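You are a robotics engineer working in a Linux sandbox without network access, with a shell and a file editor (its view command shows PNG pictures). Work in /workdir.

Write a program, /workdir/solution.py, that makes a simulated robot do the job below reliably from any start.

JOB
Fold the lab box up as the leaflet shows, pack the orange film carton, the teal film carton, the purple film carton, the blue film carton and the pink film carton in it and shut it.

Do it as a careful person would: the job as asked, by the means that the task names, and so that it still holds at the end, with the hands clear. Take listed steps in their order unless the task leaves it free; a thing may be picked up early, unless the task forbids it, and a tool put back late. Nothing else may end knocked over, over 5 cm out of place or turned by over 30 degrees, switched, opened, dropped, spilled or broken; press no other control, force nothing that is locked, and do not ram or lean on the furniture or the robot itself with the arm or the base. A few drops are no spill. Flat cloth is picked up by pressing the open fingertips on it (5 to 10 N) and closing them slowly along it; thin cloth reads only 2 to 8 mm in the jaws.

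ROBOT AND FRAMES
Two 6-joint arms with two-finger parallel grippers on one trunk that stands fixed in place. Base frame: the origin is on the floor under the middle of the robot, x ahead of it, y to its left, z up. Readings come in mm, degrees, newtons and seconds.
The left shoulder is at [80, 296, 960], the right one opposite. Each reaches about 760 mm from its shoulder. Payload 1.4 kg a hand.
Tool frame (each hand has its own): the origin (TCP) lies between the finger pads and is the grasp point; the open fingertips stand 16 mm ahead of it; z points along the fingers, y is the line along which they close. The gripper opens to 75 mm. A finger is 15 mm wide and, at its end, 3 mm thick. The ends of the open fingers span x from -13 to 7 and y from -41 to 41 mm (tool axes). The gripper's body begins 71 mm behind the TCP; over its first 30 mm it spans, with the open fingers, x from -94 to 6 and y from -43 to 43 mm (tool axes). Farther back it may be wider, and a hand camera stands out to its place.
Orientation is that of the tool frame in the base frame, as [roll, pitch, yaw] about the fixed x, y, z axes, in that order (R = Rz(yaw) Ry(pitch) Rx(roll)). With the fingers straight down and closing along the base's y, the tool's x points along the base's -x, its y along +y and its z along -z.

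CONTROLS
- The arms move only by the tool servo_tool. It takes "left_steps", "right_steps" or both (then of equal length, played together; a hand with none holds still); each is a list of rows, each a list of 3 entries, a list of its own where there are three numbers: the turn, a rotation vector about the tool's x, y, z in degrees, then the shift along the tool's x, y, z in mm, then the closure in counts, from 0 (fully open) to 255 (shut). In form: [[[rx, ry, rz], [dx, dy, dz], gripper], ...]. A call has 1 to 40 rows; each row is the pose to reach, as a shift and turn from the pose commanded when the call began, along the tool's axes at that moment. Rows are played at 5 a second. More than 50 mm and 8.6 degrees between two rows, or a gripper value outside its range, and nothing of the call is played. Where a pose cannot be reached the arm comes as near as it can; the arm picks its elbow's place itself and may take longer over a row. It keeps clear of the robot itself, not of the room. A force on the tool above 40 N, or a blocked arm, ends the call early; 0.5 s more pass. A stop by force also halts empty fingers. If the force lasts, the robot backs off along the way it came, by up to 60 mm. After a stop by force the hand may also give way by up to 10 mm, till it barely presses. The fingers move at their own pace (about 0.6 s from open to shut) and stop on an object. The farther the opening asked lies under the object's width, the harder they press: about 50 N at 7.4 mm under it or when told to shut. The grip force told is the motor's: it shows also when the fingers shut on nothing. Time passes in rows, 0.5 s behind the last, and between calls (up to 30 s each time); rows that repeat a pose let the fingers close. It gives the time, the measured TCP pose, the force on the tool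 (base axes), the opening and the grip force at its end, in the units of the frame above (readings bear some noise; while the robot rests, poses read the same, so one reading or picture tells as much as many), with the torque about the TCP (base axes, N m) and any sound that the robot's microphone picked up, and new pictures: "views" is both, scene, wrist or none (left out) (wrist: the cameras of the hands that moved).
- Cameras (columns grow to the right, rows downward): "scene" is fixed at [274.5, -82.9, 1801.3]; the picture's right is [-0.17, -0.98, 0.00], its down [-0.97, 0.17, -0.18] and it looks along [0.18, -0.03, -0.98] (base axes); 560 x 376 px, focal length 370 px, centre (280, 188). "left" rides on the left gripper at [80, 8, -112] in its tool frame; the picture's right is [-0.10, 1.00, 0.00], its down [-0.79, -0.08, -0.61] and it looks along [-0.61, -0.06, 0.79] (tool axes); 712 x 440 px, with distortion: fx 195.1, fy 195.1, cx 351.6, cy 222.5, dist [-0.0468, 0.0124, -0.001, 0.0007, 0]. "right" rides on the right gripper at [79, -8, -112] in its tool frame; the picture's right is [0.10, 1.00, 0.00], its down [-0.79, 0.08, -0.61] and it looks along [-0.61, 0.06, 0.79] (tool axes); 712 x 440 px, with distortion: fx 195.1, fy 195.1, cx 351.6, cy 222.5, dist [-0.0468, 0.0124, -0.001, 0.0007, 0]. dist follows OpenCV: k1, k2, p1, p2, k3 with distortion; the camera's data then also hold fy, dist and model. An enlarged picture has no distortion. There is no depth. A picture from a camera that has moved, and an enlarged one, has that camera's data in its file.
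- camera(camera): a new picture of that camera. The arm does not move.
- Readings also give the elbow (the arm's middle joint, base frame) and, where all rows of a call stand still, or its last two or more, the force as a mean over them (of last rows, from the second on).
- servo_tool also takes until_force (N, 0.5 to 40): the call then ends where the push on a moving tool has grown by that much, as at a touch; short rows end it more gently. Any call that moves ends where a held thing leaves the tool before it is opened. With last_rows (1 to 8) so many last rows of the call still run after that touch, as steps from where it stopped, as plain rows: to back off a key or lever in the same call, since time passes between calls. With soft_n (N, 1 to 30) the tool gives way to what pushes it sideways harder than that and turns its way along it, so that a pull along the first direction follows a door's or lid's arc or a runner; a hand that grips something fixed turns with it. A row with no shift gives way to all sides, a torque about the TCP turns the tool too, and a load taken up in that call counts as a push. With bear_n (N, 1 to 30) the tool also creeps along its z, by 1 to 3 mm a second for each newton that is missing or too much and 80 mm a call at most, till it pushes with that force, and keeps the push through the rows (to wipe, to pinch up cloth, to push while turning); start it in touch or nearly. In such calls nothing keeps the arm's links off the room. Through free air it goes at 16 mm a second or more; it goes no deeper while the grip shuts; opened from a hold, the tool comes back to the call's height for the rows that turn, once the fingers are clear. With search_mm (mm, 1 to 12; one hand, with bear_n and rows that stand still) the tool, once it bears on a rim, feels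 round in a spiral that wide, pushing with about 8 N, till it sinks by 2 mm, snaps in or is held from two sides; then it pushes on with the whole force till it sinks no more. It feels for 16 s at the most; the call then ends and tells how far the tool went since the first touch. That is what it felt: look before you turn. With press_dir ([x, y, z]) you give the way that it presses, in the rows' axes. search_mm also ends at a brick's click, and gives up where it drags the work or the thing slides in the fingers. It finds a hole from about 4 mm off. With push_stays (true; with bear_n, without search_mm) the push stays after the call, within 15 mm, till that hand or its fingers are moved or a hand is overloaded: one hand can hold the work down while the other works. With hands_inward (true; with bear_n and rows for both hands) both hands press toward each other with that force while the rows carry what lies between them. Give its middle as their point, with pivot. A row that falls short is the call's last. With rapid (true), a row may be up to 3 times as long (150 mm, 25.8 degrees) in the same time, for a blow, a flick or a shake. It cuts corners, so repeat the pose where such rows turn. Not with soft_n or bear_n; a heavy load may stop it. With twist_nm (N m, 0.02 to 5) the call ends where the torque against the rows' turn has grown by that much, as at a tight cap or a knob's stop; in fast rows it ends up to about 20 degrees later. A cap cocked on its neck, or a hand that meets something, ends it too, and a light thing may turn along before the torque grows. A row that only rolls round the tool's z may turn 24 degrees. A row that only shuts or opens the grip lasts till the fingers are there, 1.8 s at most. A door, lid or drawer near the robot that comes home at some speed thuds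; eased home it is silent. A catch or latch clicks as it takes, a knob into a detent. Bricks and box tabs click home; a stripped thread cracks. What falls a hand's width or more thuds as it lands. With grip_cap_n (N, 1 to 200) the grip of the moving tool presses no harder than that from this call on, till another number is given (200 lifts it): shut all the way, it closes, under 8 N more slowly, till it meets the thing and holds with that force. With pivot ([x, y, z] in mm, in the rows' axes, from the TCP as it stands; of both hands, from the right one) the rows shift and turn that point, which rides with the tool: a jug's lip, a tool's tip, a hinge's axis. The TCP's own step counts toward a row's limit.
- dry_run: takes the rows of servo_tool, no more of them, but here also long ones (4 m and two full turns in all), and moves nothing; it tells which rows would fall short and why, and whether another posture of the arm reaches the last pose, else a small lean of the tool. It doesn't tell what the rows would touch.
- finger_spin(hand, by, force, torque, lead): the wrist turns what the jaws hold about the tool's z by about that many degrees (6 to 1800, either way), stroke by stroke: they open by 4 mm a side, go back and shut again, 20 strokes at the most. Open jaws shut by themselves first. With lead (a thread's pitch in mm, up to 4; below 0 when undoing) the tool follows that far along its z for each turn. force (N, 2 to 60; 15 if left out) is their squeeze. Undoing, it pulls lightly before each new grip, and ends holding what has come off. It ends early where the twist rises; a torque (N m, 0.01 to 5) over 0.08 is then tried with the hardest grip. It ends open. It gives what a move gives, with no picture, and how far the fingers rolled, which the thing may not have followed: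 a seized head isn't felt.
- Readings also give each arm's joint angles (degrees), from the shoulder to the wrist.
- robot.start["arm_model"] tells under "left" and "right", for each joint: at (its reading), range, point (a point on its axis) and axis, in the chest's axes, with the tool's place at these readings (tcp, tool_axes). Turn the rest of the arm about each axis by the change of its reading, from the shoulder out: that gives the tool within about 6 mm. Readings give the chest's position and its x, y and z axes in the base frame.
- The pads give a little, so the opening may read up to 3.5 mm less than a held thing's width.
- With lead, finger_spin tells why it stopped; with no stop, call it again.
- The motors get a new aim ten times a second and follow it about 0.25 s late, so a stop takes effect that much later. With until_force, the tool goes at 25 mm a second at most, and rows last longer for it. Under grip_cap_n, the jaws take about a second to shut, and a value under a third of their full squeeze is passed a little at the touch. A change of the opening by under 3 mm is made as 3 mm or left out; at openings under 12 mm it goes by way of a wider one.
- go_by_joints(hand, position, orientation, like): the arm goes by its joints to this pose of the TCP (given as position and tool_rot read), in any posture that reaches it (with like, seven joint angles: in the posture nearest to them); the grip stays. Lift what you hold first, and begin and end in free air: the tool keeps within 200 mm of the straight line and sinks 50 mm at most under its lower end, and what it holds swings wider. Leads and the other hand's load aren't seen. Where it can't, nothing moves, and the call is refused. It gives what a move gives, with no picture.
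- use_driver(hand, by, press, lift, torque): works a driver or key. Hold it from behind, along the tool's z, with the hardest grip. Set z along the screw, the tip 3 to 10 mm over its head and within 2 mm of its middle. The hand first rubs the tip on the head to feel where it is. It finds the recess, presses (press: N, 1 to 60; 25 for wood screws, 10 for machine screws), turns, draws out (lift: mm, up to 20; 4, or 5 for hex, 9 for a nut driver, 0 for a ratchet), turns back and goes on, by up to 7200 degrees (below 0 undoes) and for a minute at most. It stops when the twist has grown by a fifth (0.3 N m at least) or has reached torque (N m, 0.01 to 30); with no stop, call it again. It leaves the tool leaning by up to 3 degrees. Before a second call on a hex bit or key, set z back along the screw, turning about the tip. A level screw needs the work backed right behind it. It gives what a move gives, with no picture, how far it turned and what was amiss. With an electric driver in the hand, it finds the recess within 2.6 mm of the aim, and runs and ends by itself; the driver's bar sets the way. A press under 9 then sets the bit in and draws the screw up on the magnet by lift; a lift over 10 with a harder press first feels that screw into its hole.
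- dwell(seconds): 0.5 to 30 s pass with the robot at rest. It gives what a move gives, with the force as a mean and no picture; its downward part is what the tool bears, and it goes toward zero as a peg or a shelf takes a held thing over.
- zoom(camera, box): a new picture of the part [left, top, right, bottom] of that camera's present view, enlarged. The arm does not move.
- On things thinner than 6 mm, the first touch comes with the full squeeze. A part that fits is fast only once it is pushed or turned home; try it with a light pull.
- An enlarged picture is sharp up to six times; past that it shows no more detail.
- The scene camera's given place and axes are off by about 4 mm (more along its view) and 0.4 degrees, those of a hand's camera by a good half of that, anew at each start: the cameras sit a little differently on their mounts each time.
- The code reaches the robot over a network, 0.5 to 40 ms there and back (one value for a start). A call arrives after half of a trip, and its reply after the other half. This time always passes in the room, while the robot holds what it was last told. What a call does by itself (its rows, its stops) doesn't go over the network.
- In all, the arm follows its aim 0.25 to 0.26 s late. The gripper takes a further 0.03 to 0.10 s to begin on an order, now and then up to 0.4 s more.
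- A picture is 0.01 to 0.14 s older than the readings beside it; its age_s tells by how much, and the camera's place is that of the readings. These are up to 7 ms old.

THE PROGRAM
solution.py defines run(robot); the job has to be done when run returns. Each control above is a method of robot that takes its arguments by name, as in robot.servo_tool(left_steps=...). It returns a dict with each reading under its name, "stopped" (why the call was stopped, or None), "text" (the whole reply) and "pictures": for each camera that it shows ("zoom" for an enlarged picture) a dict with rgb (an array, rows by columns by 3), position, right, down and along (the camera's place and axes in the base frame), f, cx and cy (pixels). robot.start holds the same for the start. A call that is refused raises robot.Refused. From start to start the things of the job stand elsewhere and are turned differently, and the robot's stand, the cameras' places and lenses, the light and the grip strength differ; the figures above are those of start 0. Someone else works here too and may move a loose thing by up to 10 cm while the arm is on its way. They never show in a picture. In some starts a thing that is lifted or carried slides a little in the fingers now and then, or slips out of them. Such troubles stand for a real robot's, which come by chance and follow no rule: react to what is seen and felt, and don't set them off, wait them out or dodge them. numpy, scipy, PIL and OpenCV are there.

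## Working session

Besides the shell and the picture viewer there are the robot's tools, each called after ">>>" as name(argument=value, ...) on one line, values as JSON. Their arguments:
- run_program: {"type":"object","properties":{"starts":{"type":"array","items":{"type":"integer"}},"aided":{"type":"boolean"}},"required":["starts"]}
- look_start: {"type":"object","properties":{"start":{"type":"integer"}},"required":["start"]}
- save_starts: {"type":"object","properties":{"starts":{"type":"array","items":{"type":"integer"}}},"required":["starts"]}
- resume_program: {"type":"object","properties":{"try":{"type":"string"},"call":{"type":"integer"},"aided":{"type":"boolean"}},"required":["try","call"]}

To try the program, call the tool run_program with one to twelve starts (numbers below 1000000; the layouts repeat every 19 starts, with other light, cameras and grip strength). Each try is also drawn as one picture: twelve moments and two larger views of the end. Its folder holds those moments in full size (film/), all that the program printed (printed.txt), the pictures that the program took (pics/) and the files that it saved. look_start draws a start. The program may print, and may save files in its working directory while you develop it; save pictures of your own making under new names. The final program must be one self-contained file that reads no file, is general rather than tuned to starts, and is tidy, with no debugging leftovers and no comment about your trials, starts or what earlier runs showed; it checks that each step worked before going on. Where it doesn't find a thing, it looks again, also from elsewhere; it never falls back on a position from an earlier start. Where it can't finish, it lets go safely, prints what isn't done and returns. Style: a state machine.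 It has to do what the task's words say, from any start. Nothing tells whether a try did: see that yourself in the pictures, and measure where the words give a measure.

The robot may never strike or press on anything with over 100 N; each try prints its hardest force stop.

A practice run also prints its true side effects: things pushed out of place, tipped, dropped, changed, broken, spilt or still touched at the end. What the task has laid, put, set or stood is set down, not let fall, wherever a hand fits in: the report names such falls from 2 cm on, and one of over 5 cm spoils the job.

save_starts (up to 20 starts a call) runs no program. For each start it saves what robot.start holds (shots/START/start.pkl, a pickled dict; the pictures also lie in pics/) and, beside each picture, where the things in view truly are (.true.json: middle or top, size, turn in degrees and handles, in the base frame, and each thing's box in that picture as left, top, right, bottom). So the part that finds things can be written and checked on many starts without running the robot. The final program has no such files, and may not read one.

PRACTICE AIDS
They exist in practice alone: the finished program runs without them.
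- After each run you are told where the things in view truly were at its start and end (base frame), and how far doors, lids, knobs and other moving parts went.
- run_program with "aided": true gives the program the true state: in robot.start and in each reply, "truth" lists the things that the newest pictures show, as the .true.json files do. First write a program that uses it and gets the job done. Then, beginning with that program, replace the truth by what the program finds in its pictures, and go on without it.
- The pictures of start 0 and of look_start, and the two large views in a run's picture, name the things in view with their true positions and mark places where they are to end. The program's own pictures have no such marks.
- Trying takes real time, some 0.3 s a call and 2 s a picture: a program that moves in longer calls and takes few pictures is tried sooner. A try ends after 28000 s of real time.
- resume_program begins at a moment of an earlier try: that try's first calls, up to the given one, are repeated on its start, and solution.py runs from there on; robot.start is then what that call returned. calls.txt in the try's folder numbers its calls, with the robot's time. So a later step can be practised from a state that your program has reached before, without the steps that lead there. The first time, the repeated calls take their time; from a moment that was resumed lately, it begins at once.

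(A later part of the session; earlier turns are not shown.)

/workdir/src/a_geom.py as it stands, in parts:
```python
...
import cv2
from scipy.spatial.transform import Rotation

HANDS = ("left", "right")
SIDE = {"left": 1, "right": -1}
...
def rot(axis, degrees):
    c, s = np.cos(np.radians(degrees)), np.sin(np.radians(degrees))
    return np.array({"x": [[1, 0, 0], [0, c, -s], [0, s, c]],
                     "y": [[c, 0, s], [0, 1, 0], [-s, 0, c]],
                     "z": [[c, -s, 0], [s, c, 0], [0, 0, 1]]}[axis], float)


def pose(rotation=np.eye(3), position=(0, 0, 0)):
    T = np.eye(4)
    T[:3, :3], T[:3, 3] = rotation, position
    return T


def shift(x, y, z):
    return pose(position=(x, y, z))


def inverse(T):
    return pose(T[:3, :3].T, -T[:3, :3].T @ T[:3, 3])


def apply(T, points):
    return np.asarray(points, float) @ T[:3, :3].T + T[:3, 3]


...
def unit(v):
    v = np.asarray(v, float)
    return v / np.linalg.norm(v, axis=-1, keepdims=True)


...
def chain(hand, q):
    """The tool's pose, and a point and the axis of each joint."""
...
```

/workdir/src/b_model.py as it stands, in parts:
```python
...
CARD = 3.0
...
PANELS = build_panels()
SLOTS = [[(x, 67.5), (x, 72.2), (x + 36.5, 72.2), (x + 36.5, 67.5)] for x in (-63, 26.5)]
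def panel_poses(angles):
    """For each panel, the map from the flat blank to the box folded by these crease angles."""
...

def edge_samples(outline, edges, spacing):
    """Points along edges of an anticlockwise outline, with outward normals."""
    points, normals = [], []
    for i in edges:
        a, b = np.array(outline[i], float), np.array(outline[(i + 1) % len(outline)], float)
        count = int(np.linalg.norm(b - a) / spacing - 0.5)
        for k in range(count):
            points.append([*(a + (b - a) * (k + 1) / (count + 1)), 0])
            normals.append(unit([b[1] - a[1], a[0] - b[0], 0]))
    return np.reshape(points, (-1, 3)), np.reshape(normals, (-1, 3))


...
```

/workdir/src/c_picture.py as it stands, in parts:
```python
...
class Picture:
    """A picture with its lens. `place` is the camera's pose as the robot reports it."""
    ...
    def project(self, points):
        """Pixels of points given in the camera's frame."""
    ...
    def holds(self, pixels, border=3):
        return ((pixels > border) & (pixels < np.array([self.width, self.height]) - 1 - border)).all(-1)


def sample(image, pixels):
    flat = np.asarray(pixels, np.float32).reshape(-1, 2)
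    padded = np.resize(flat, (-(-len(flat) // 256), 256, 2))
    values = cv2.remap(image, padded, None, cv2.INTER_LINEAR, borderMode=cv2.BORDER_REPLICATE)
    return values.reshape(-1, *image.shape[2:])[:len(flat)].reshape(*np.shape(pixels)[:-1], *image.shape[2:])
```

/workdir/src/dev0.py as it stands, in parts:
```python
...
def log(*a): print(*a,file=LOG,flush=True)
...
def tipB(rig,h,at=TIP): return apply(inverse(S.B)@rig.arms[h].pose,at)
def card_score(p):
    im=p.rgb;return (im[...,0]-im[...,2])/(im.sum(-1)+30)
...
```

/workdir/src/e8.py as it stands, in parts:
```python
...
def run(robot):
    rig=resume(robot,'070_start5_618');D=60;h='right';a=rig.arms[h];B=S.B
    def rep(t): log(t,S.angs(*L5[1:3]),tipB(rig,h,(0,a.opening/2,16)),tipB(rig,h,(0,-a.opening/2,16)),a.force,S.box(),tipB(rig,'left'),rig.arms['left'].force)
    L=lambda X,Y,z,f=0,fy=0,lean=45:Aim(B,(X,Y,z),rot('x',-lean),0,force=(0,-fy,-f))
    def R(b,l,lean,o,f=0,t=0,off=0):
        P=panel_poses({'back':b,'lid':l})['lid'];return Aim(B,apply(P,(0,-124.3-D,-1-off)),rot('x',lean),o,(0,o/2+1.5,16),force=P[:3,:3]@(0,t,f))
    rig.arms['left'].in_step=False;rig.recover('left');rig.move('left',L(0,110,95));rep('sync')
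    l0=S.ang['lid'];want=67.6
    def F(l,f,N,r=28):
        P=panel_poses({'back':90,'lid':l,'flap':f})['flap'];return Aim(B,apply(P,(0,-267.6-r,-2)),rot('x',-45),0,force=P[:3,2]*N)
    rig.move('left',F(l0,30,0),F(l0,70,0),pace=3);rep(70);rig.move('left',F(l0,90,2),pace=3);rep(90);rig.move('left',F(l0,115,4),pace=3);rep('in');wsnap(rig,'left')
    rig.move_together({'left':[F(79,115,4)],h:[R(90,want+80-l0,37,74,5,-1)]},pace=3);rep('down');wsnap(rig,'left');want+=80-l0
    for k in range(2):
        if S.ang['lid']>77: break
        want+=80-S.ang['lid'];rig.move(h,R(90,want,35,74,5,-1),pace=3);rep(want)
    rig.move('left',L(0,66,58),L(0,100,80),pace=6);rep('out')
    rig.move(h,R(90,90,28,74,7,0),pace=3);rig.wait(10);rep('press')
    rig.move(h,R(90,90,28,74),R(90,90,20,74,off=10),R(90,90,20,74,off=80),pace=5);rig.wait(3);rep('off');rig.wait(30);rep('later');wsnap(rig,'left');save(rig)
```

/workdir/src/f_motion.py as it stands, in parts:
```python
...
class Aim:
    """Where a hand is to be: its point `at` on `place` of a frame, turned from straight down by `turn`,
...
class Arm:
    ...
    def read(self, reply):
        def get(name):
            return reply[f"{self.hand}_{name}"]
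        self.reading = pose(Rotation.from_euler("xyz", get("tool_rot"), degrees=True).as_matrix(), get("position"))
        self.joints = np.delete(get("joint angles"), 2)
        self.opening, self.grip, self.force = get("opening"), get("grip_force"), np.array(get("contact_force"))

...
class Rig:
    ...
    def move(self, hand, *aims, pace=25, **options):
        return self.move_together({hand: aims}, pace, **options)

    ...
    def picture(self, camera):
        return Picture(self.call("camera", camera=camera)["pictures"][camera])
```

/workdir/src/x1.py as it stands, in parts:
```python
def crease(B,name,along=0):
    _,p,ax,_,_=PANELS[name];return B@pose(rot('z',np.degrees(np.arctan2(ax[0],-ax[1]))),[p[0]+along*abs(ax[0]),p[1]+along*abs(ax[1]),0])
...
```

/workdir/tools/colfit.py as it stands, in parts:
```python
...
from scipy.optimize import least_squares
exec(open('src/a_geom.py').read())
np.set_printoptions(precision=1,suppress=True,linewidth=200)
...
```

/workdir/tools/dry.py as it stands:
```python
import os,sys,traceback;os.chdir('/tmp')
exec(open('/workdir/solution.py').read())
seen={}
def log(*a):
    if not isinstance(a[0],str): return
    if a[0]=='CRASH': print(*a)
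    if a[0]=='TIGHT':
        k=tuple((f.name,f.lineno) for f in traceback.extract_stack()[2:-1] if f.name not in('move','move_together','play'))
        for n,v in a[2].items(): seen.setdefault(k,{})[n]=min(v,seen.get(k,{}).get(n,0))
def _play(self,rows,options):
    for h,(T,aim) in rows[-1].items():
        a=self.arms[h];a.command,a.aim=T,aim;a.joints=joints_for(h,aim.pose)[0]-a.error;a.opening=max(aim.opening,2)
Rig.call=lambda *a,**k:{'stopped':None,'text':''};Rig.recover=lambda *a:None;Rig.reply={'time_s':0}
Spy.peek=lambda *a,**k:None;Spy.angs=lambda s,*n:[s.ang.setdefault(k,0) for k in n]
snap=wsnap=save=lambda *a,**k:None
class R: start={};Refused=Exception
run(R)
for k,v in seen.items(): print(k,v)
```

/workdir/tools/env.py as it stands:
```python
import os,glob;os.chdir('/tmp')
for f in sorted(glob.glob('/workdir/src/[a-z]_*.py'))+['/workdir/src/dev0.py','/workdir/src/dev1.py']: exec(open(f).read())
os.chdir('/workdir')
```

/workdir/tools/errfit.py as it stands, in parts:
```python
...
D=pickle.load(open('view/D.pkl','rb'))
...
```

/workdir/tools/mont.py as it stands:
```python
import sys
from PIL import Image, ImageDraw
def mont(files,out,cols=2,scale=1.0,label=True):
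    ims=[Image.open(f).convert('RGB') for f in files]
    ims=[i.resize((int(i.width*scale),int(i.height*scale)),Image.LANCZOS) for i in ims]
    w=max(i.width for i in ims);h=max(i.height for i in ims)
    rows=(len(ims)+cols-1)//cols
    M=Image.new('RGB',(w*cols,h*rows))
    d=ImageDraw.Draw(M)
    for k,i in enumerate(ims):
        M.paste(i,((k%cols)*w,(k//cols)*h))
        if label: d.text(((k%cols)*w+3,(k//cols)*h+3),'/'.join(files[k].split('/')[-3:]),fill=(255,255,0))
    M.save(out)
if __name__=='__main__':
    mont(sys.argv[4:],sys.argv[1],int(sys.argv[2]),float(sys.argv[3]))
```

```bash
cd /workdir && ./lg; python3 tools/mont.py view/m.png 3 0.6 runs/071_start5/s0[1-9].png
```

```text
== runs/071_start5
sync [66.4, 61.6] [ -2.9 -19.6  70.8] [ -2.1 -77.4  24. ] [-3.8 -2.   2.9] (366.0, 74.0, 741.0, 1, 0) [ -0.2 114.5  92. ] [ 0.1 -0.7  1.1]
70 [66.5, 61.6] [ -3.  -19.7  70.8] [ -2.  -77.5  24. ] [-3.6 -2.4  3.7] (366.0, 74.0, 741.0, 1, 0) [-0.3 76.8 89.9] [-0.2  1.5  1.9]
90 [69.7, 71.5] [ -2.4 -18.   69. ] [ -1.5 -76.2  22.6] [-3.2 -1.8  2.9] (364.0, 71.0, 741.0, 1, 0) [-0.8 72.5 80.4] [-0.1  3.1  1.7]
in [77.6, 82.4] [ -2.9 -18.7  65.3] [ -2.5 -77.8  20.2] [-2.7 -3.   2.8] (364.0, 69.0, 741.0, 1, 0) [ 1.2 60.9 80.4] [0.5 4.4 2.1]
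down [78.9, 78.2] [ -2.1 -18.1  62. ] [ -3.  -78.4  18.5] [-4.3 -9.2  9.5] (365.0, 67.0, 741.0, 1, 0) [ 1.  62.8 75.8] [-2.   7.9 11. ]
out [82.7, 56.4] [ -3.2 -15.2  54.4] [ -3.7 -75.8  11.3] [-2.5 -2.2  3.7] (365.0, 68.0, 741.0, 1, 0) [  2.9 103.2  82.8] [-0.4 -0.5 -2. ]
press [85.8, 35.7] [ -3.  -15.3  49.8] [ -3.4 -81.4  15.8] [-2.3 -3.2  7.9] (365.0, 68.0, 741.0, 1, 0) [  1.9 103.4  82.8] [ 0.   0.5 -2. ]
off [56.1, 50.5] [ -4.2 -64.8 128. ] [  -4.4 -134.9  103. ] [ 0.6 -0.1 -1.5] (368.0, 121.0, 742.0, 1, 0) [-2.  50.5 82.8] [ 0.9 -1.4 -1.4]
later [56.1, 50.5] [ -4.2 -64.8 128. ] [  -4.4 -134.9  103. ] [ 0.3 -0.2 -2.6] (368.0, 121.0, 742.0, 1, 0) [-2.  50.5 82.8] [ 0.7 -0.8 -1.6]
SAVED 645
```

View /workdir/view/m.png

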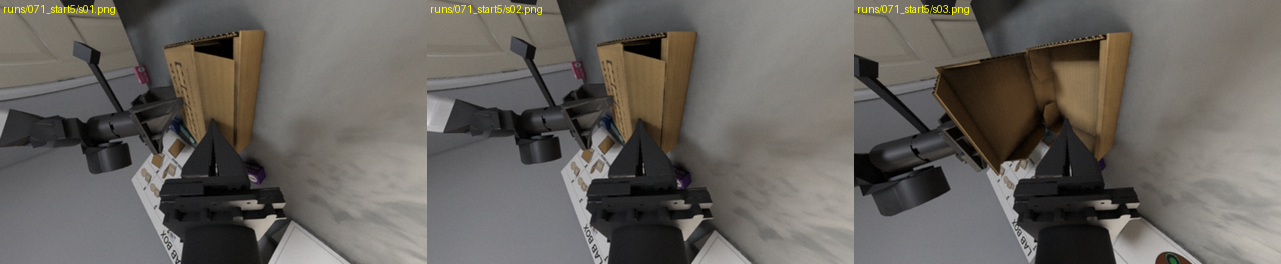

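```bash
cd /workdir && python3 - <<'E'
s=open('src/e8.py').read()
s=s.replace("r=28):","r=25):").replace("rot('x',-45),0,force=P[:3,2]*N)","rot('x',-25),50,(0,25,16),force=P[:3,2]*N)")
s=s.replace("tipB(rig,'left')","tipB(rig,'left',(0,25,16))")
s=s.replace("lean=45:Aim(B,(X,Y,z),rot('x',-lean),0,","lean=25:Aim(B,(X,Y,z),rot('x',-lean),50,(0,25,16),")
s=s.replace("rig.move('left',L(0,110,95));rep('sync')","rig.move('left',L(0,150,95),L(0,110,110));rig.move(h,R(90,67.6,39,74,0,0));rep('sync')")
s=s.replace("R(90,want+80-l0,37,74,5,-1)","R(90,want+80-l0,37,74,3,-1)")
open('src/e8.py','w').write(s)
E
./mk e8 && python3 tools/dry.py
```

```text
(no output)
```

>>> resume_program(try="070_start5", call=618, aided=true)

```text
start 5: the program ran to its end; ended at 1190 s after 28 calls; force stops 0; side effects: none; picture: runs/072_start5/film.png
truly, at the start (base frame, mm): lab box middle [328.0, 95.0, 741.0], turned 176.0 degrees; orange film carton middle [562.0, 38.0, 754.0], turned 94.0 degrees; lab box inside top [328.0, 93.0, 743.0], turned 176.0 degrees; teal film carton middle [519.0, -58.0, 754.0], turned 64.0 degrees; purple film carton middle [525.0, 155.0, 754.0], turned 114.0 degrees; blue film carton middle [514.0, -151.0, 758.0], turned -91.0 degrees; pink film carton middle [354.0, -290.0, 758.0], turned -5.0 degrees; lab box front wall middle [336.0, 196.0, 741.0], turned to -0.0 degrees (shut 90.0, open 0.0); lab box wall top middle [338.0, 223.0, 741.0], turned to -0.0 degrees (shut 90.0, open 0.0); lab box inner wall middle [340.0, 250.0, 741.0], turned to 0.0 degrees (shut 90.0, open 0.0); lab box left front ear middle [441.0, 190.0, 741.0], turned to -0.0 degrees (shut 90.0, open 0.0); lab box left side middle [434.0, 87.0, 741.0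], turned to -0.0 degrees (shut 90.0, open 0.0); lab box right front ear middle [230.0, 205.0, 741.0], turned to -0.0 degrees (shut 90.0, open 0.0); lab box right side middle [223.0, 103.0, 741.0], turned to -0.0 degrees (shut 90.0, open 0.0); lab box lid flap middle [307.0, -191.0, 741.0], turned to 0.0 degrees (shut 90.0, open 0.0); lab box lid middle [314.0, -101.0, 741.0], turned to 0.0 degrees (shut 90.0, open 0.0)
truly, at the end (base frame, mm): lab box middle [366.0, 70.0, 742.0], turned -179.0 degrees; orange film carton middle [562.0, 38.0, 754.0], turned 94.0 degrees; lab box inside top [366.0, 69.0, 743.0], turned -179.0 degrees; teal film carton middle [519.0, -58.0, 754.0], turned 64.0 degrees; purple film carton middle [525.0, 155.0, 754.0], turned 114.0 degrees; blue film carton middle [523.0, -149.0, 758.0], turned -84.0 degrees; pink film carton middle [358.0, -312.0, 758.0], turned 3.0 degrees; lab box wall top middle [365.0, 144.0, 789.0], turned to 93.7 degrees (shut 90.0, open 0.0); lab box front wall middle [365.0, 147.0, 766.0], turned to 89.4 degrees (shut 90.0, open 0.0); lab box inner wall middle [365.0, 140.0, 765.0], turned to 85.4 degrees (shut 90.0, open 0.0); lab box lid flap middle [365.0, 136.0, 763.0], turned to 84.5 degrees (shut 90.0, open 0.0); lab box right front ear middle [312.0, 143.0, 766.0], turned to 89.6 degrees (shut 90.0, open 0.0); lab box lid middle [366.0, 63.0, 786.0], turned to 95.1 degrees (shut 90.0, open 0.0); lab box back wall middle [367.0, -7.0, 766.0], turned to 87.5 degrees (shut 90.0, open 0.0); lab box right back ear middle [313.0, -4.0, 766.0], turned to 89.4 degrees (shut 90.0, open 0.0); lab box right lid wing middle [289.0, 64.0, 768.0], turned to 90.0 degrees (shut 90.0, open 0.0)
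truly, parts that move: lab box front wall turns from 90 (shut) to 0 (open) degrees: -0 at the start, -0 to 89.4 on the way, 89.4 at the end; lab box wall top turns from 90 (shut) to 0 (open) degrees: -0 at the start, -0 to 93.7 on the way, 93.7 at the end; lab box inner wall turns from 90 (shut) to 0 (open) degrees: 0 at the start, 0 to 85.4 on the way, 85.4 at the end; lab box left front ear turns from 90 (shut) to 0 (open) degrees: -0 at the start, -0 to -0 on the way, -0 at the end; lab box left side turns from 90 (shut) to 0 (open) degrees: -0 at the start, -0 to 89.8 on the way, 89.8 at the end; lab box right front ear turns from 90 (shut) to 0 (open) degrees: -0 at the start, -0 to 89.6 on the way, 89.6 at the end; lab box right side turns from 90 (shut) to 0 (open) degrees: -0 at the start, -0 to 89.8 on the way, 89.8 at the end; lab box lid flap turns from 90 (shut) to 0 (open) degrees: 0 at the start, 0 to 97.3 on the way, 84.5 at the end
```

```bash
cd /workdir && ./lg; python3 tools/mont.py view/m.png 3 0.6 runs/072_start5/s0[1-9].png
```

```text
== runs/072_start5
sync [63.9, 61.6] [ -0.2 -22.1  75.6] [ -0.1 -79.6  28.4] [-0.6 -0.1 -2.3] (366.0, 74.0, 741.0, 1, 0) [ -0.4 108.3 109.4] [ 0.3 -0.3 -1.6]
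70 [63.7, 61.6] [  0.2 -22.5  75.8] [  0.2 -80.   28.5] [-0.2  1.1 -0.9] (366.0, 74.0, 741.0, 1, 0) [ 0.3 72.6 98.1] [0.  1.4 3. ]
90 [66.3, 74.5] [ -0.3 -22.7  75.4] [ -0.7 -80.3  28.3] [-0.1 -0.3 -1.2] (366.0, 73.0, 741.0, 1, 0) [ 0.2 66.1 92.1] [-0.1  1.   2.3]
in [69.7, 94.7] [ -0.9 -23.8  75.4] [ -1.9 -81.6  28.6] [-1.  -1.3 -1. ] (366.0, 72.0, 741.0, 1, 0) [ 0.3 55.4 88.8] [-4.6  4.2 -0.8]
down [81.8, 97.3] [ -0.7 -17.3  59.8] [ -1.4 -77.4  15.5] [-3.5 -5.5  5.6] (367.0, 70.0, 741.0, 1, 0) [ 1.2 61.3 55.7] [-0.1  1.3  1.5]
out [82.7, 91.9] [ -0.7 -17.3  58.5] [ -0.4 -77.   14.1] [-3.1 -3.8  4.9] (367.0, 74.0, 741.0, 1, 0) [  0.2 101.   79.2] [-0.5 -0.6 -3.2]
press [95.1, 84.5] [ -2.  -17.1  43. ] [ -2.2 -83.8  10.1] [-2.9 -2.1  4.8] (366.0, 70.0, 741.0, 1, 0) [  0.5 105.3  79.3] [-0.4 -0.6 -2.8]
off [95.1, 84.5] [ -1.5 -13.3 127.9] [ -1.6 -83.3 102.6] [ 0.5  0.6 -2.6] (366.0, 70.0, 742.0, 1, 0) [  0.5 105.3  79.3] [ 0.1 -0.8 -2.5]
later [95.1, 84.5] [ -1.5 -13.3 127.9] [ -1.6 -83.3 102.6] [ 0.8  0.2 -3.1] (366.0, 70.0, 742.0, 1, 0) [  0.5 105.3  79.3] [-0.1 -0.9 -2.6]
SAVED 646
```

View /workdir/view/m.png

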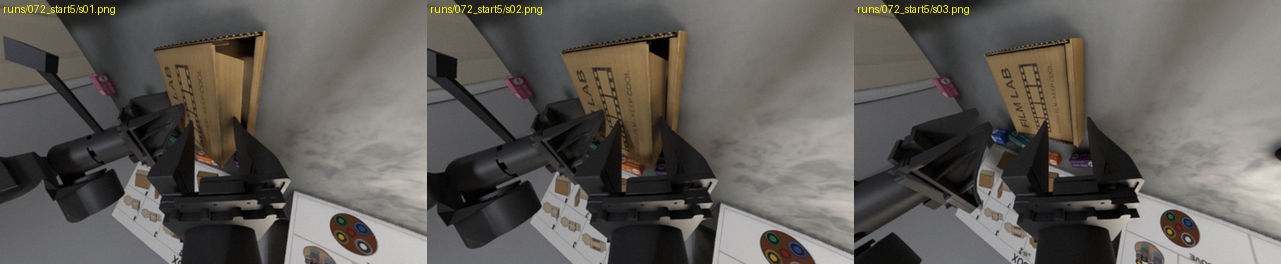

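```bash
cd /workdir && ls shots/0 shots/0/pics runs/072_start5/pics | head -30; python3 tools/mont.py view/m.png 5 0.5 $(for i in $(seq 0 18); do ls shots/$i/pics/*scene.png; done)
```

```text
runs/072_start5/pics:
687_left.json
687_left.png
689_scene.json
689_scene.png
690_zoom.json
690_zoom.png
694_zoom.json
694_zoom.png
696_zoom.json
696_zoom.png
698_zoom.json
698_zoom.png
700_zoom.json
700_zoom.png
701_left.json
701_left.png
703_zoom.json
703_zoom.png
704_left.json
704_left.png
706_zoom.json
706_zoom.png
709_zoom.json
709_zoom.png
712_zoom.json
712_zoom.png
715_zoom.json
715_zoom.png
716_left.json
```

View /workdir/view/m.png

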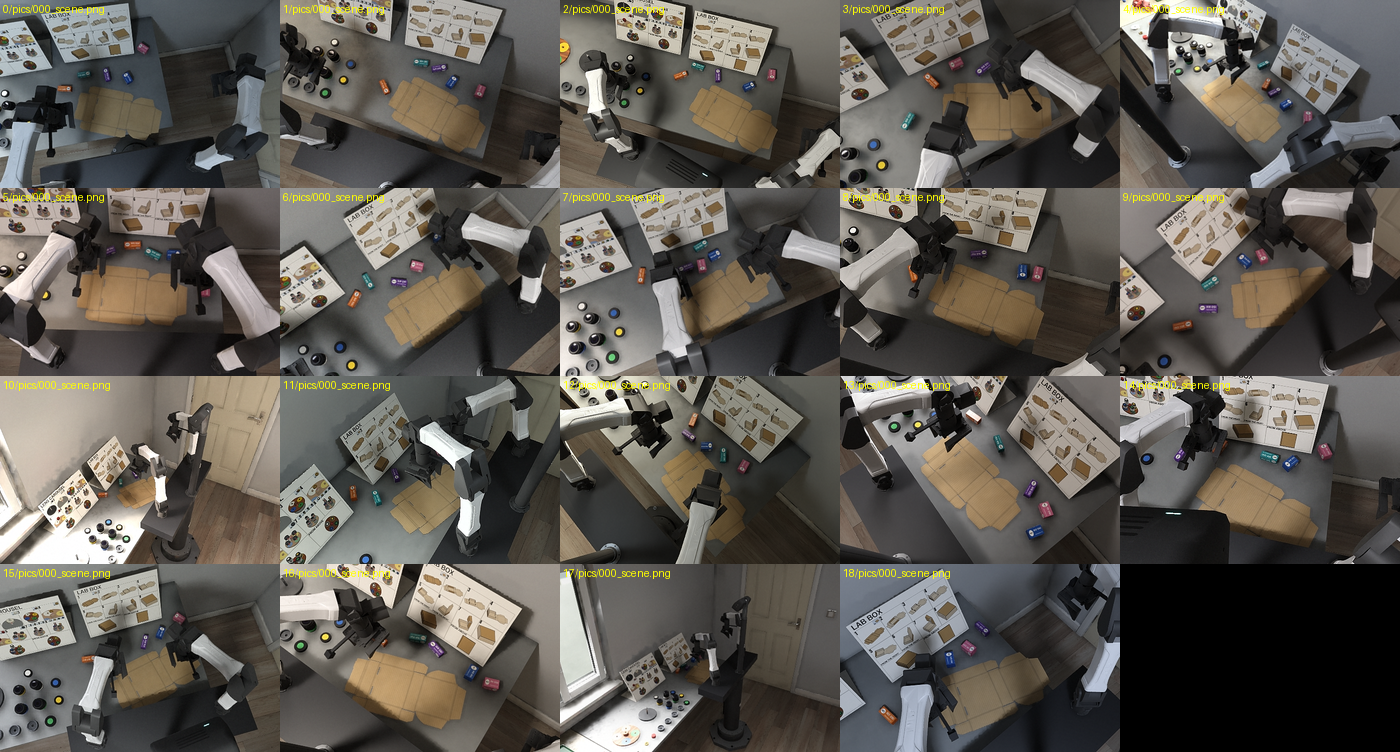

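```bash
cd /workdir && cat tools/errfit.py | head -40; cat tools/lay2.py; python3 - <<'E'
import pickle,numpy as np
np.set_printoptions(precision=0,suppress=True,linewidth=200)
S=pickle.load(open('view/col.pkl','rb'))[0];print(S.shape);print([tuple(int(v) for v in r) for r in S])
L=pickle.load(open('view/layouts.pkl','rb'));print(type(L));x=L[0];print(str(x)[:900])
E
cat runs/072_start5/pics/701_left.json; cat runs/072_start5/pics/703_zoom.json
```

```text
import sys,pickle
sys.path.insert(0,'src')
from a_geom import *
from scipy.optimize import least_squares
np.set_printoptions(precision=2,suppress=True,linewidth=200)
D=pickle.load(open('view/D.pkl','rb'))
def grav(h,q):
    T,p,a=chain(h,q)
    ms=[(1,1.4,(p[1]+p[2])/2),(2,1.0,(p[2]+p[3])/2),(3,.45,(p[3]+p[4])/2),(4,.35,p[4]),(5,.7,apply(T,(-35,0,-95)))]
    return np.array([sum(np.cross(c-p[j],[0,0,-9.81*m])@a[j] for k,m,c in ms if k>=j)/1000 for j in range(6)])
for useg,useb in ((0,0),(1,0),(1,1)):
 for s in (1,20,5):
    d=[x for x in D if x[0]==s]
    G=[grav(x[1],x[2]) for x in d]
    TAU=[jacobian(x[1],x[2]).T@np.r_[np.array(x[6])*57.3/1000,x[7]] for x in d]
    def res(P):
        Bx=shift(350,0,740)@pose(rot('z',P[2]),[P[0],P[1],0])@shift(-350,0,-740);o=[]
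        for (_,h,q,Tt,n,e,F,M),g,tau in zip(d,G,TAU):
            Q=P[3:27] if h=='left' else P[27:]
            T=forward(h,q+Q[:6]+useg*Q[12:18]*g+useb*Q[18:24]*np.tanh(tau/[.3,.3,.3,.05,.03,.03]))@pose(turned(Q[6:9]),Q[9:12]);U=Bx@Tt
            o.append(np.r_[T[:3,3]-U[:3,3],3*turn_of(T[:3,:3]@U[:3,:3].T)])
        sg=np.r_[[2]*6,[.25]*3,[2.5]*3,[.3]*3,[1]*3,[.3]*6]
        return np.r_[np.concatenate(o)/.3,P[:3]/.3,P[3:]/np.r_[sg,sg]]
    o=least_squares(res,np.zeros(51));r=o.fun[:6*len(d)].reshape(-1,6)*.3
    print(s,useg,useb,'rms',r.std(0),'box',o.x[:3])
    if useb:
        for Q in (o.x[3:27],o.x[27:]): print('   off',Q[:6],'cam',Q[6:12],'g',Q[12:18],'bl',Q[18:])
print(np.array(TAU))
exec(open('/workdir/tools/env.py').read())
L=pickle.load(open('view/layouts.pkl','rb'));ims=[];k=2.8
for s in range(19):
    st=pickle.load(open(f'shots/{s}/start.pkl','rb'));p=Picture(st['pictures']['scene'])
    x,y=np.meshgrid(np.arange(860,100,-k),np.arange(620,-480,-k),indexing='ij')
    im=sample(p.rgb,p.project(apply(inverse(p.place),np.stack([x,y,0*x+740],-1))));im=np.clip(255*(im/np.percentile(im,99))**.7,0,255).astype(np.uint8)
    px=lambda P:np.int32([((620-a[1])/k,(860-a[0])/k) for a in P])
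    for n,P in PANELS.items(): cv2.polylines(im,[px(np.array(P[3])+(358,50))],True,(0,255,0),1)
    for n,(c,yaw,size) in L[s].items():
        if 'carton' in n: cv2.polylines(im,[px(apply(pose(rot('z',yaw),c),np.array([(1,1,0),(1,-1,0),(-1,-1,0),(-1,1,0)])*size/2))],True,(255,0,0),1)
    cv2.putText(im,str(s),(3,16),0,.6,(255,255,0),2);ims.append(im)
ims.append(ims[0]*0);cv2.imwrite('view/m.png',np.vstack([np.hstack(ims[i:i+5]) for i in range(0,20,5)])[...,::-1])
(29, 5)
[(0, 87, 7, -121, 14), (0, -44, 5, -100, -1), (0, -51, -9, -146, 18), (0, -90, 8, -105, 4), (0, 34, -1, -121, 5), (0, -85, -39, -88, 7), (0, -89, 32, -75, 5), (0, -42, -38, -56, 6), (0, -44, 32, -90, 5), (0, 0, -39, -76, 6), (0, -3, 52, -75, 6), (0, -6, -6, -80, 2), (1, 3, 5, 12, 3), (1, 1, 9, -15, 5), (1, -31, 4, -10, 2), (1, -1, 8, -39, 2), (1, -57, 10, -28, 3), (1, 12, 28, -59, -1), (1, -29, 25, -58, 3), (1, -91, 20, -59, 8), (3, -6, 0, 7, 29), (4, 7, 0, 0, 29), (4, -24, 0, -14, 27), (4, -71, 0, 4, 29), (4, -69, 1, -20, 29), (4, 0, 0, -79, 47), (4, -6, 0, -62, 46), (5, -3, -2, -72, 29), (5, -33, 1, -177, 48)]
<class 'dict'>
{'lab box': ([394.0, 88.0, 741.0], 159.0, [163.0, 153.0, 3.0]), 'orange film carton': ([564.0, 309.0, 754.0], -103.0, [75.0, 28.0, 28.0]), 'teal film carton': ([630.0, 189.0, 754.0], -91.0, [75.0, 28.0, 28.0]), 'purple film carton': ([604.0, 58.0, 754.0], 5.0, [75.0, 28.0, 28.0]), 'blue film carton': ([562.0, -58.0, 758.0], 20.0, [58.0, 37.0, 37.0]), 'pink film carton': ([727.0, -179.0, 758.0], 44.0, [58.0, 37.0, 37.0])}
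{"position": [286.1, 166.6, 952.1], "right": [0.0957, 0.8896, -0.4467], "down": [0.7847, 0.2086, 0.5838], "along": [0.6125, -0.4063, -0.678], "f": 195.1, "cx": 351.6, "cy": 222.5, "fy": 195.1, "dist": [-0.0468, 0.0124, -0.001, 0.0007, 0], "model": "radial", "age_s": 0.031}{"position": [136.9, -8.8, 1710.2], "right": [0.0306, -0.9995, 0.0], "down": [-0.9683, -0.0296, -0.2482], "along": [0.248, 0.0076, -0.9687], "f": 2275.7, "cx": 436.7, "cy": 193.2, "age_s": 0.068}
```

```bash
cd /workdir && timeout 500 python3 tools/errfit.py | head -16; python3 -c "
import pickle;D=pickle.load(open('view/D.pkl','rb'));print(len(D))"; python3 -c "
from PIL import Image;import glob
for f in sorted(glob.glob('runs/059_start2/pics/*.png'))[:8]: print(f,Image.open(f).size)"
```

```text
1 0 0 rms [0.91 0.55 0.58 0.68 0.7  0.59] box [-2.1  -0.54 -0.  ]
20 0 0 rms [1.63 1.17 0.7  1.33 1.64 0.72] box [-3.57  0.51  0.13]
5 0 0 rms [1.39 0.99 1.28 0.92 0.7  0.55] box [-1.61  0.06 -0.53]
1 1 0 rms [0.83 0.61 0.46 0.53 0.67 0.58] box [-1.59 -0.39  0.01]
20 1 0 rms [1.54 1.21 0.82 1.16 1.56 0.71] box [-2.77  0.35  0.1 ]
5 1 0 rms [1.18 1.04 1.25 0.83 0.61 0.54] box [-1.61 -0.23 -0.55]
1 1 1 rms [0.68 0.51 0.46 0.49 0.6  0.5 ] box [-1.48 -0.29  0.01]
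   off [ 0.28  0.41 -0.45 -1.05  0.6  -2.64] cam [-0.4   0.19  0.02  1.32  2.38 -2.86] g [-0.   -0.01  0.18  0.2   0.27 -0.24] bl [ 0.02  0.06 -0.13 -0.06  0.   -0.11]
   off [ 0.53  0.75 -1.05  0.49  0.48 -3.55] cam [ 0.17  0.17 -0.05  1.08 -0.7   2.87] g [-0.   -0.02  0.09  0.52  0.32  0.11] bl [-0.12  0.02 -0.06 -0.05  0.   -0.04]
20 1 1 rms [1.25 0.98 0.71 0.98 1.31 0.56] box [-2.46  0.08  0.22]
   off [ 0.25  0.2   0.84 -2.21  0.51 -2.11] cam [-0.17  0.11  0.03  2.86  0.26 -3.59] g [ 0.   -0.03  0.13 -0.2   0.46 -2.16] bl [ 0.04 -0.07  0.02 -0.49  0.01 -0.18]
   off [ 0.59  0.56 -0.77  0.34  0.54 -3.83] cam [ 0.3  -0.2  -0.07  0.39  1.54 -2.83] g [-0.   -0.01  0.06  0.73  0.77 -0.8 ] bl [-0.03 -0.06  0.02 -0.18  0.08 -0.07]
5 1 1 rms [1.06 0.93 1.03 0.77 0.68 0.38] box [-1.47 -0.56 -0.62]
   off [ 0.4   0.18 -0.81 -0.46  0.86  0.11] cam [-0.1  -0.19  0.01 -1.46 -1.84  1.23] g [ 0.   -0.    0.23  0.35  0.45 -0.22] bl [ 0.14 -0.01 -0.01 -0.06  0.1  -0.07]
   off [-0.98  1.08 -2.19  2.25  0.01  1.44] cam [ 0.01  0.1   0.04 -4.2  -2.68  2.05] g [ 0.    0.04  0.17  0.75 -0.08  1.72] bl [ 0.06  0.38 -0.49  0.44 -0.11 -0.1 ]
[[ 0.08  0.78  1.93  1.26  0.08 -0.16]
78
runs/059_start2/pics/000_left.png (712, 440)
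runs/059_start2/pics/000_right.png (712, 440)
runs/059_start2/pics/000_scene.png (560, 376)
runs/059_start2/pics/003_scene.png (560, 376)
runs/059_start2/pics/004_zoom.png (560, 376)
runs/059_start2/pics/006_zoom.png (712, 443)
runs/059_start2/pics/007_left.png (712, 440)
runs/059_start2/pics/010_left.png (712, 440)
```

```bash
cd /workdir && mkdir -p src/v1 && cp src/*.py src/v1/ && python3 - <<'E'
s=open('src/b_model.py').read()
open('src/v1/b_tail.py','w').write(s[s.index('def edge_samples'):])
s=s[:s.index('def edge_samples')]
s+='''def outline_edges():
    """Samples along the edges of all panels: point, direction, panel, and the crease it lies on (-1 if cut)."""
    rows = []

    def add(a, b, z, panel, crease):
        a, b = np.array([*a, z], float), np.array([*b, z], float)
        count = int(np.linalg.norm(b - a) / 5 - 0.3)
        rows.extend((a + (b - a) * (k + 1) / (count + 1), unit(b - a), panel, crease) for k in range(count))

    for panel, (name, (_, _, _, outline, cut)) in enumerate(PANELS.items()):
        for i, (a, b) in enumerate(zip(outline, outline[1:] + outline[:1])):
            creases = [k for k, (other, (parent, point, axis, _, _)) in enumerate(PANELS.items())
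                       if parent and name in (other, parent)
                       and np.allclose(np.subtract([a, b], point) @ (axis[1], axis[0]), 0)]
            for z in (0, CARD):
                add(a, b, z, panel, -1 if i in cut else creases[0])
    for slot in SLOTS:
        for i in (1, 3):
            add(slot[i], slot[(i + 1) % 4], CARD, 0, -1)
    return tuple(np.array(column) for column in zip(*rows))


def solid(points, grow=0.0):
    """The planes that bound the convex hull of points, repeated to a fixed number."""
    planes = np.unique(ConvexHull(points).equations.round(4), axis=0) - (0, 0, 0, grow)
    return np.resize(planes, (12, 4))


def first_hit(solids, eye, points):
    """How far along each ray from the eye it meets a solid: 1 is at the point, infinity nowhere."""
    planes = np.float32(solids).transpose(1, 0, 2)
    away = (planes[..., :3] @ np.float32(eye) + planes[..., 3])[..., None]
    rate = planes[..., :3] @ np.float32(points - eye).T + np.float32(1e-9)
    at = -away / rate
    enter, leave = np.where(rate < 0, at, 0).max(0), np.where(rate > 0, at, np.inf).min(0)
    return np.where((enter < leave) & (enter > 0), enter, np.inf).min(0)


PANEL_NAMES = list(PANELS)
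EDGE_POINT, EDGE_DIRECTION, EDGE_PANEL, EDGE_CREASE = outline_edges()
PANEL_SOLIDS = np.array([solid([(x, y, z) for x, y in p[3] for z in (0, CARD)], -0.25) for p in PANELS.values()])


def carried_by(name):
    """The panels that turn with a crease."""
    return [name] + [n for child, p in PANELS.items() if p[0] == name for n in carried_by(child)]


CARRIES = np.array([[panel in carried_by(crease) for panel in PANELS] for crease in PANELS])


# ---------------------------------------------------------------- the hand's shape

FINGER = [(x, y, z) for xs, thick, z in (((7, -8), 3.5, 16), ((9, -45), 19, -21), ((10, -94), 32, -66))
          for x in xs for y in (0, thick)]
FINGER_SOLID = solid(FINGER, 2)
PALM_SOLID = solid([(x, y, z) for x in (-94, 14) for y in (-56, 56) for z in (-58, -200)])
CAMERA_SOLID = solid([(x, y, z) for x in (0, 112) for y in (-24, 24) for z in (-100, -145)])


def hand_solids(T, opening, with_camera):
    fingers = [FINGER_SOLID @ np.diag([1, s, 1, 1]) @ shift(0, -s * opening / 2, 0) for s in (1, -1)]
    return np.array(fingers + [PALM_SOLID] + [CAMERA_SOLID] * with_camera) @ inverse(T)
'''
open('src/b_model.py','w').write(s)
s=open('src/a_geom.py').read().replace("from scipy.spatial.transform","from scipy.spatial import ConvexHull\nfrom scipy.spatial.transform").replace('HANDS = (','TABLE = 740.0\nHANDS = (');open('src/a_geom.py','w').write(s)
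E
cat > src/e_fit.py <<'E'


# ---------------------------------------------------------------- fitting the box to a picture
# One vector holds all that is estimated. For each arm: the lasting error of its joint readings and
# the part of it that goes with the posture. For the box: x, y and yaw on the table, and every crease's angle.

OFFSET = {"left": slice(0, 6), "right": slice(12, 18)}
PLAY = {"left": slice(6, 12), "right": slice(18, 24)}
PLACE = slice(24, 27)
ANGLES = slice(27, 27 + len(PANELS))
ANGLE = {name: ANGLES.start + i for i, name in enumerate(PANELS)}


def on_table(x, y, yaw=0.0):
    return pose(rot("z", yaw), (x, y, TABLE))


class BoxView:
    """A hand camera's picture, compared with the edges that a state would show in it."""

    def __init__(self, picture, hand, arms):
        self.picture, self.hand, self.mount = picture, hand, arms[hand].mount
        self.postures = {name: (arm.joints, arm.opening) for name, arm in arms.items()}
        rgb = cv2.GaussianBlur(picture.rgb, (0, 0), 0.5)
        light = rgb.sum(-1) + 20
        self.features = np.dstack([(rgb[..., 0] - rgb[..., 2]) / light, np.log(light)])

    def tool(self, state, hand):
        return chain(hand, self.postures[hand][0] + state[OFFSET[hand]] + state[PLAY[hand]])

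    def camera(self, state):
        return self.tool(state, self.hand)[0] @ self.mount

    @staticmethod
    def panels(state):
        poses = panel_poses(dict(zip(PANELS, state[ANGLES])))
        return on_table(*state[PLACE]) @ np.array([poses[name] for name in PANELS])

    def locate(self, state, chosen):
        """Points, pixels, pixel steps along a millimetre, and unit normals of the chosen edge samples."""
        T, into = self.panels(state)[EDGE_PANEL[chosen]], inverse(self.camera(state))
        points = np.einsum("nij,nj->ni", T[:, :3, :3], EDGE_POINT[chosen]) + T[:, :3, 3]
        onward = points + np.einsum("nij,nj->ni", T[:, :3, :3], EDGE_DIRECTION[chosen])
        pixels = self.picture.project(apply(into, points))
        along = self.picture.project(apply(into, onward)) - pixels
        return points, pixels, along, unit(along[:, ::-1] * (1, -1) + 1e-9)

    def visible(self, state, panels=None):
        """The edge samples in sight, and for each the side on which the box ends there (0 within it)."""
        folded = (EDGE_CREASE < 0) | (state[ANGLES][EDGE_CREASE] > 20)
        chosen = np.flatnonzero(folded if panels is None else folded & panels[EDGE_PANEL])
        points, pixels, along, normals = self.locate(state, chosen)
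        camera = self.camera(state)
        eye, box = camera[:3, 3], PANEL_SOLIDS @ np.linalg.inv(self.panels(state))
        hands = [hand_solids(self.tool(state, hand)[0], self.postures[hand][1], hand != self.hand) for hand in HANDS]
        keep = np.flatnonzero(self.picture.holds(pixels) & (np.linalg.norm(along, axis=1) > 0.2))
        keep = keep[first_hit(np.vstack([box, *hands]), eye, points[keep]) > 1]
        points = points[keep]
        aside = normals[keep] @ camera[:3, :2].T * ((points - eye) @ camera[:3, 2:3]) * 0.5 / self.picture.focal[0]
        ahead, behind = (np.isinf(first_hit(box, eye, points + k * aside)) & np.isinf(first_hit(box, eye, points + 6 * k * aside))
                         for k in (1, -1))
        return chosen[keep], ahead.astype(int) - behind

    def strength(self, state, edges, offsets):
        """From 0 to 1, how much the picture looks like each edge at these offsets across it."""
        chosen, outward = edges
        _, pixels, along, normals = self.locate(state, chosen)
        across = pixels[:, None] + np.r_[offsets - 0.75, offsets + 0.75][:, None] * normals[:, None]
        values = sum(sample(self.features, across + k * along[:, None]) for k in (-2.7, -0.9, 0.9, 2.7)) / 4
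        change = values[:, :len(offsets)] - values[:, len(offsets):]
        colour = np.maximum(change[..., 0] * outward[:, None], 0) / 0.035
        contrast = np.where(outward[:, None] != 0, colour, np.abs(change[..., 1]) / 0.09) ** 2
        return contrast / (1 + contrast)

    def score(self, state, panels=None):
        edges = self.visible(state, panels)
        if len(edges[0]) == 0:
            return 0.0
        return (self.strength(state, edges, np.array([-0.4, 0.4])).mean(1) - 0.25) @ (1 + np.abs(edges[1]))

    def agreement(self, state):
        """The share of the box's outline that the picture bears out, and the number of samples on it."""
        chosen, outward = self.visible(state)
        outline = chosen[outward != 0], outward[outward != 0]
        if len(outline[0]) == 0:
            return 0.0, 0
        return (self.strength(state, outline, np.array([-0.7, 0, 0.7])).max(1) > 0.45).mean(), len(outline[0])

    def slopes(self, state, chosen):
        """How far each sample moves across its edge, in pixels, for each unit of the state."""
        points, pixels, _, normals = self.locate(state, chosen)
        into, panels = inverse(self.camera(state)), self.panels(state)
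        per_mm = np.column_stack([((self.picture.project(apply(into, points + step)) - pixels) * normals).sum(1)
                                  for step in 0.1 * np.eye(3)]) * 10

        def per_degree(centres, axes):
            return np.radians(np.cross(points, per_mm) @ axes.T - per_mm @ np.cross(axes, centres).T)

        centres = np.array([apply(T, (*p[1], CARD / 2)) for T, p in zip(panels, PANELS.values())])
        axes = np.array([T[:3, :2] @ p[2] for T, p in zip(panels, PANELS.values())])
        slopes = np.zeros((len(chosen), len(state)))
        slopes[:, OFFSET[self.hand]] = slopes[:, PLAY[self.hand]] = -per_degree(*self.tool(state, self.hand)[1:])
        slopes[:, PLACE] = np.column_stack([per_mm[:, :2], per_degree(centres[:1], np.eye(3)[2:])])
        slopes[:, ANGLES] = per_degree(centres, axes) * CARRIES[:, EDGE_PANEL[chosen]].T
        return slopes

    def refine(self, state, prior, weight, reaches, panels=None):
        """Draw the state onto the picture's edges, sought within ever shorter reaches (pixels).
        `weight` is the inverse covariance of the `prior`; the result's is returned with it."""
        information = weight
        for reach in reaches:
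            chosen, outward = self.visible(state, panels)
            if reach > 3:
                chosen, outward = chosen[outward != 0], outward[outward != 0]
            offsets = np.linspace(-1.5 * reach, 1.5 * reach, int(3 * reach) + 9)
            for _ in range(2 if len(chosen) else 0):
                strength = self.strength(state, (chosen, outward), offsets)
                left, middle, right = strength[:, :-2], strength[:, 1:-1], strength[:, 2:]
                peaks = middle * (middle >= np.maximum(left, right)) * np.exp(-0.5 * (offsets[1:-1] / reach) ** 2)
                best = np.arange(len(chosen)), peaks.argmax(1)
                lopsided = (left - right)[best] / (2 * (left - 2 * middle + right)[best] - 1e-6)
                miss = offsets[1:-1][best[1]] + np.clip(lopsided, -0.5, 0.5) * (offsets[1] - offsets[0])
                trust = np.clip(peaks[best] - 0.2, 0, None) * np.where(outward != 0, 1.0, 0.5)
                slopes, step = self.slopes(state, chosen), np.zeros(len(state))
                for tolerance in (reach, reach / 2, reach / 4 + 0.2, reach / 8 + 0.4):
                    weighted = slopes.T * trust / (1 + ((miss - slopes @ step) / tolerance) ** 2) ** 2
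                    information = weight + weighted @ slopes
                    step = np.linalg.solve(information, weighted @ miss + weight @ (prior - state))
                state = state + step
        return state, information

    def sweep(self, state, name, low, high):
        """The state with one crease at the angle that fits the picture best."""
        panels = CARRIES[PANEL_NAMES.index(name)]
        trials = np.repeat([state], int((high - low) / (1 if name in ("back", "lid") else 2)) + 1, axis=0)
        trials[:, ANGLE[name]] = np.linspace(low, high, len(trials))
        return max(trials, key=lambda trial: self.score(trial, panels))
E
python3 - <<'E'
s=open('/workdir/src/dev0.py').read()
s=s[:s.index('def card_score')]
s+='''def overlay(view,state,k=2):
    im=cv2.resize(np.clip(255*(view.picture.rgb/np.percentile(view.picture.rgb,98))**.7,0,255).astype(np.uint8),None,fx=k,fy=k,interpolation=cv2.INTER_CUBIC)
    e=view.visible(state)
    if len(e[0]):
        u=view.locate(state,e[0])[1];g=view.strength(state,e,np.array([0.]))[:,0]
        for p,o,v in zip(u,e[1],g): cv2.circle(im,tuple(np.int32(((p+.5)*k-.5)*8)),7,((0,255,0) if o else (0,200,255)) if v>.4 else ((255,0,0) if o else (0,0,255)),-1,cv2.LINE_AA,3)
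    return im
'''
open('/workdir/src/dev0.py','w').write(s)
E
cat > tools/t1.py <<'E'
exec(open('/workdir/tools/env.py').read())
import json,types
A,ang,things,_=pickle.load(open('view/st_070_start5_618.pkl','rb'))
f=sorted(glob.glob('runs/070_start5/pics/*_left.json'))
f=min(f,key=lambda f:np.abs(np.array(json.load(open(f))['position'])-(A['left']['reading']@A['left']['mount'])[:3,3]).sum());print(f)
d=json.load(open(f));d['rgb']=cv2.imread(f[:-4]+'png')[...,::-1]
arms={h:types.SimpleNamespace(**a) for h,a in A.items()}
v=BoxView(Picture(d),'left',arms);x=np.zeros(ANGLES.stop);t=things['lab box']
for h in HANDS: x[OFFSET[h]]=A[h]['error']
x[PLACE]=*t['centre'][:2],t['yaw']-180
for n in ang: x[ANGLE[n]]=ang[n]
sg=np.r_[[.3]*24,3,3,1,.01,[1]*14];W=np.diag(sg**-2.)
t0=time.time();y,I=v.refine(x,x,W,(10,5,2.5,1.5));print(time.time()-t0,v.agreement(x),v.agreement(y),v.score(y))
print(y-x);print(np.sqrt(np.diag(np.linalg.inv(I))));t0=time.time();print(v.sweep(y,'flap',0,120)[ANGLE['flap']],time.time()-t0,ang)
cv2.imwrite('view/m.png',overlay(v,y,4)[200:1100,600:1800,::-1]);cv2.imwrite('view/a.png',overlay(v,y,2)[...,::-1])
E
python3 tools/t1.py
```

```text
Traceback (most recent call last):
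  File "/workdir/tools/t1.py", line 1, in <module>
    exec(open('/workdir/tools/env.py').read())
    ~~~~^^^^^^^^^^^^^^^^^^^^^^^^^^^^^^^^^^^^^^
  File "<string>", line 2, in <module>
  File "<string>", line 101, in <module>
  File "<string>", line 77, in outline_edges
IndexError: list index out of range
```

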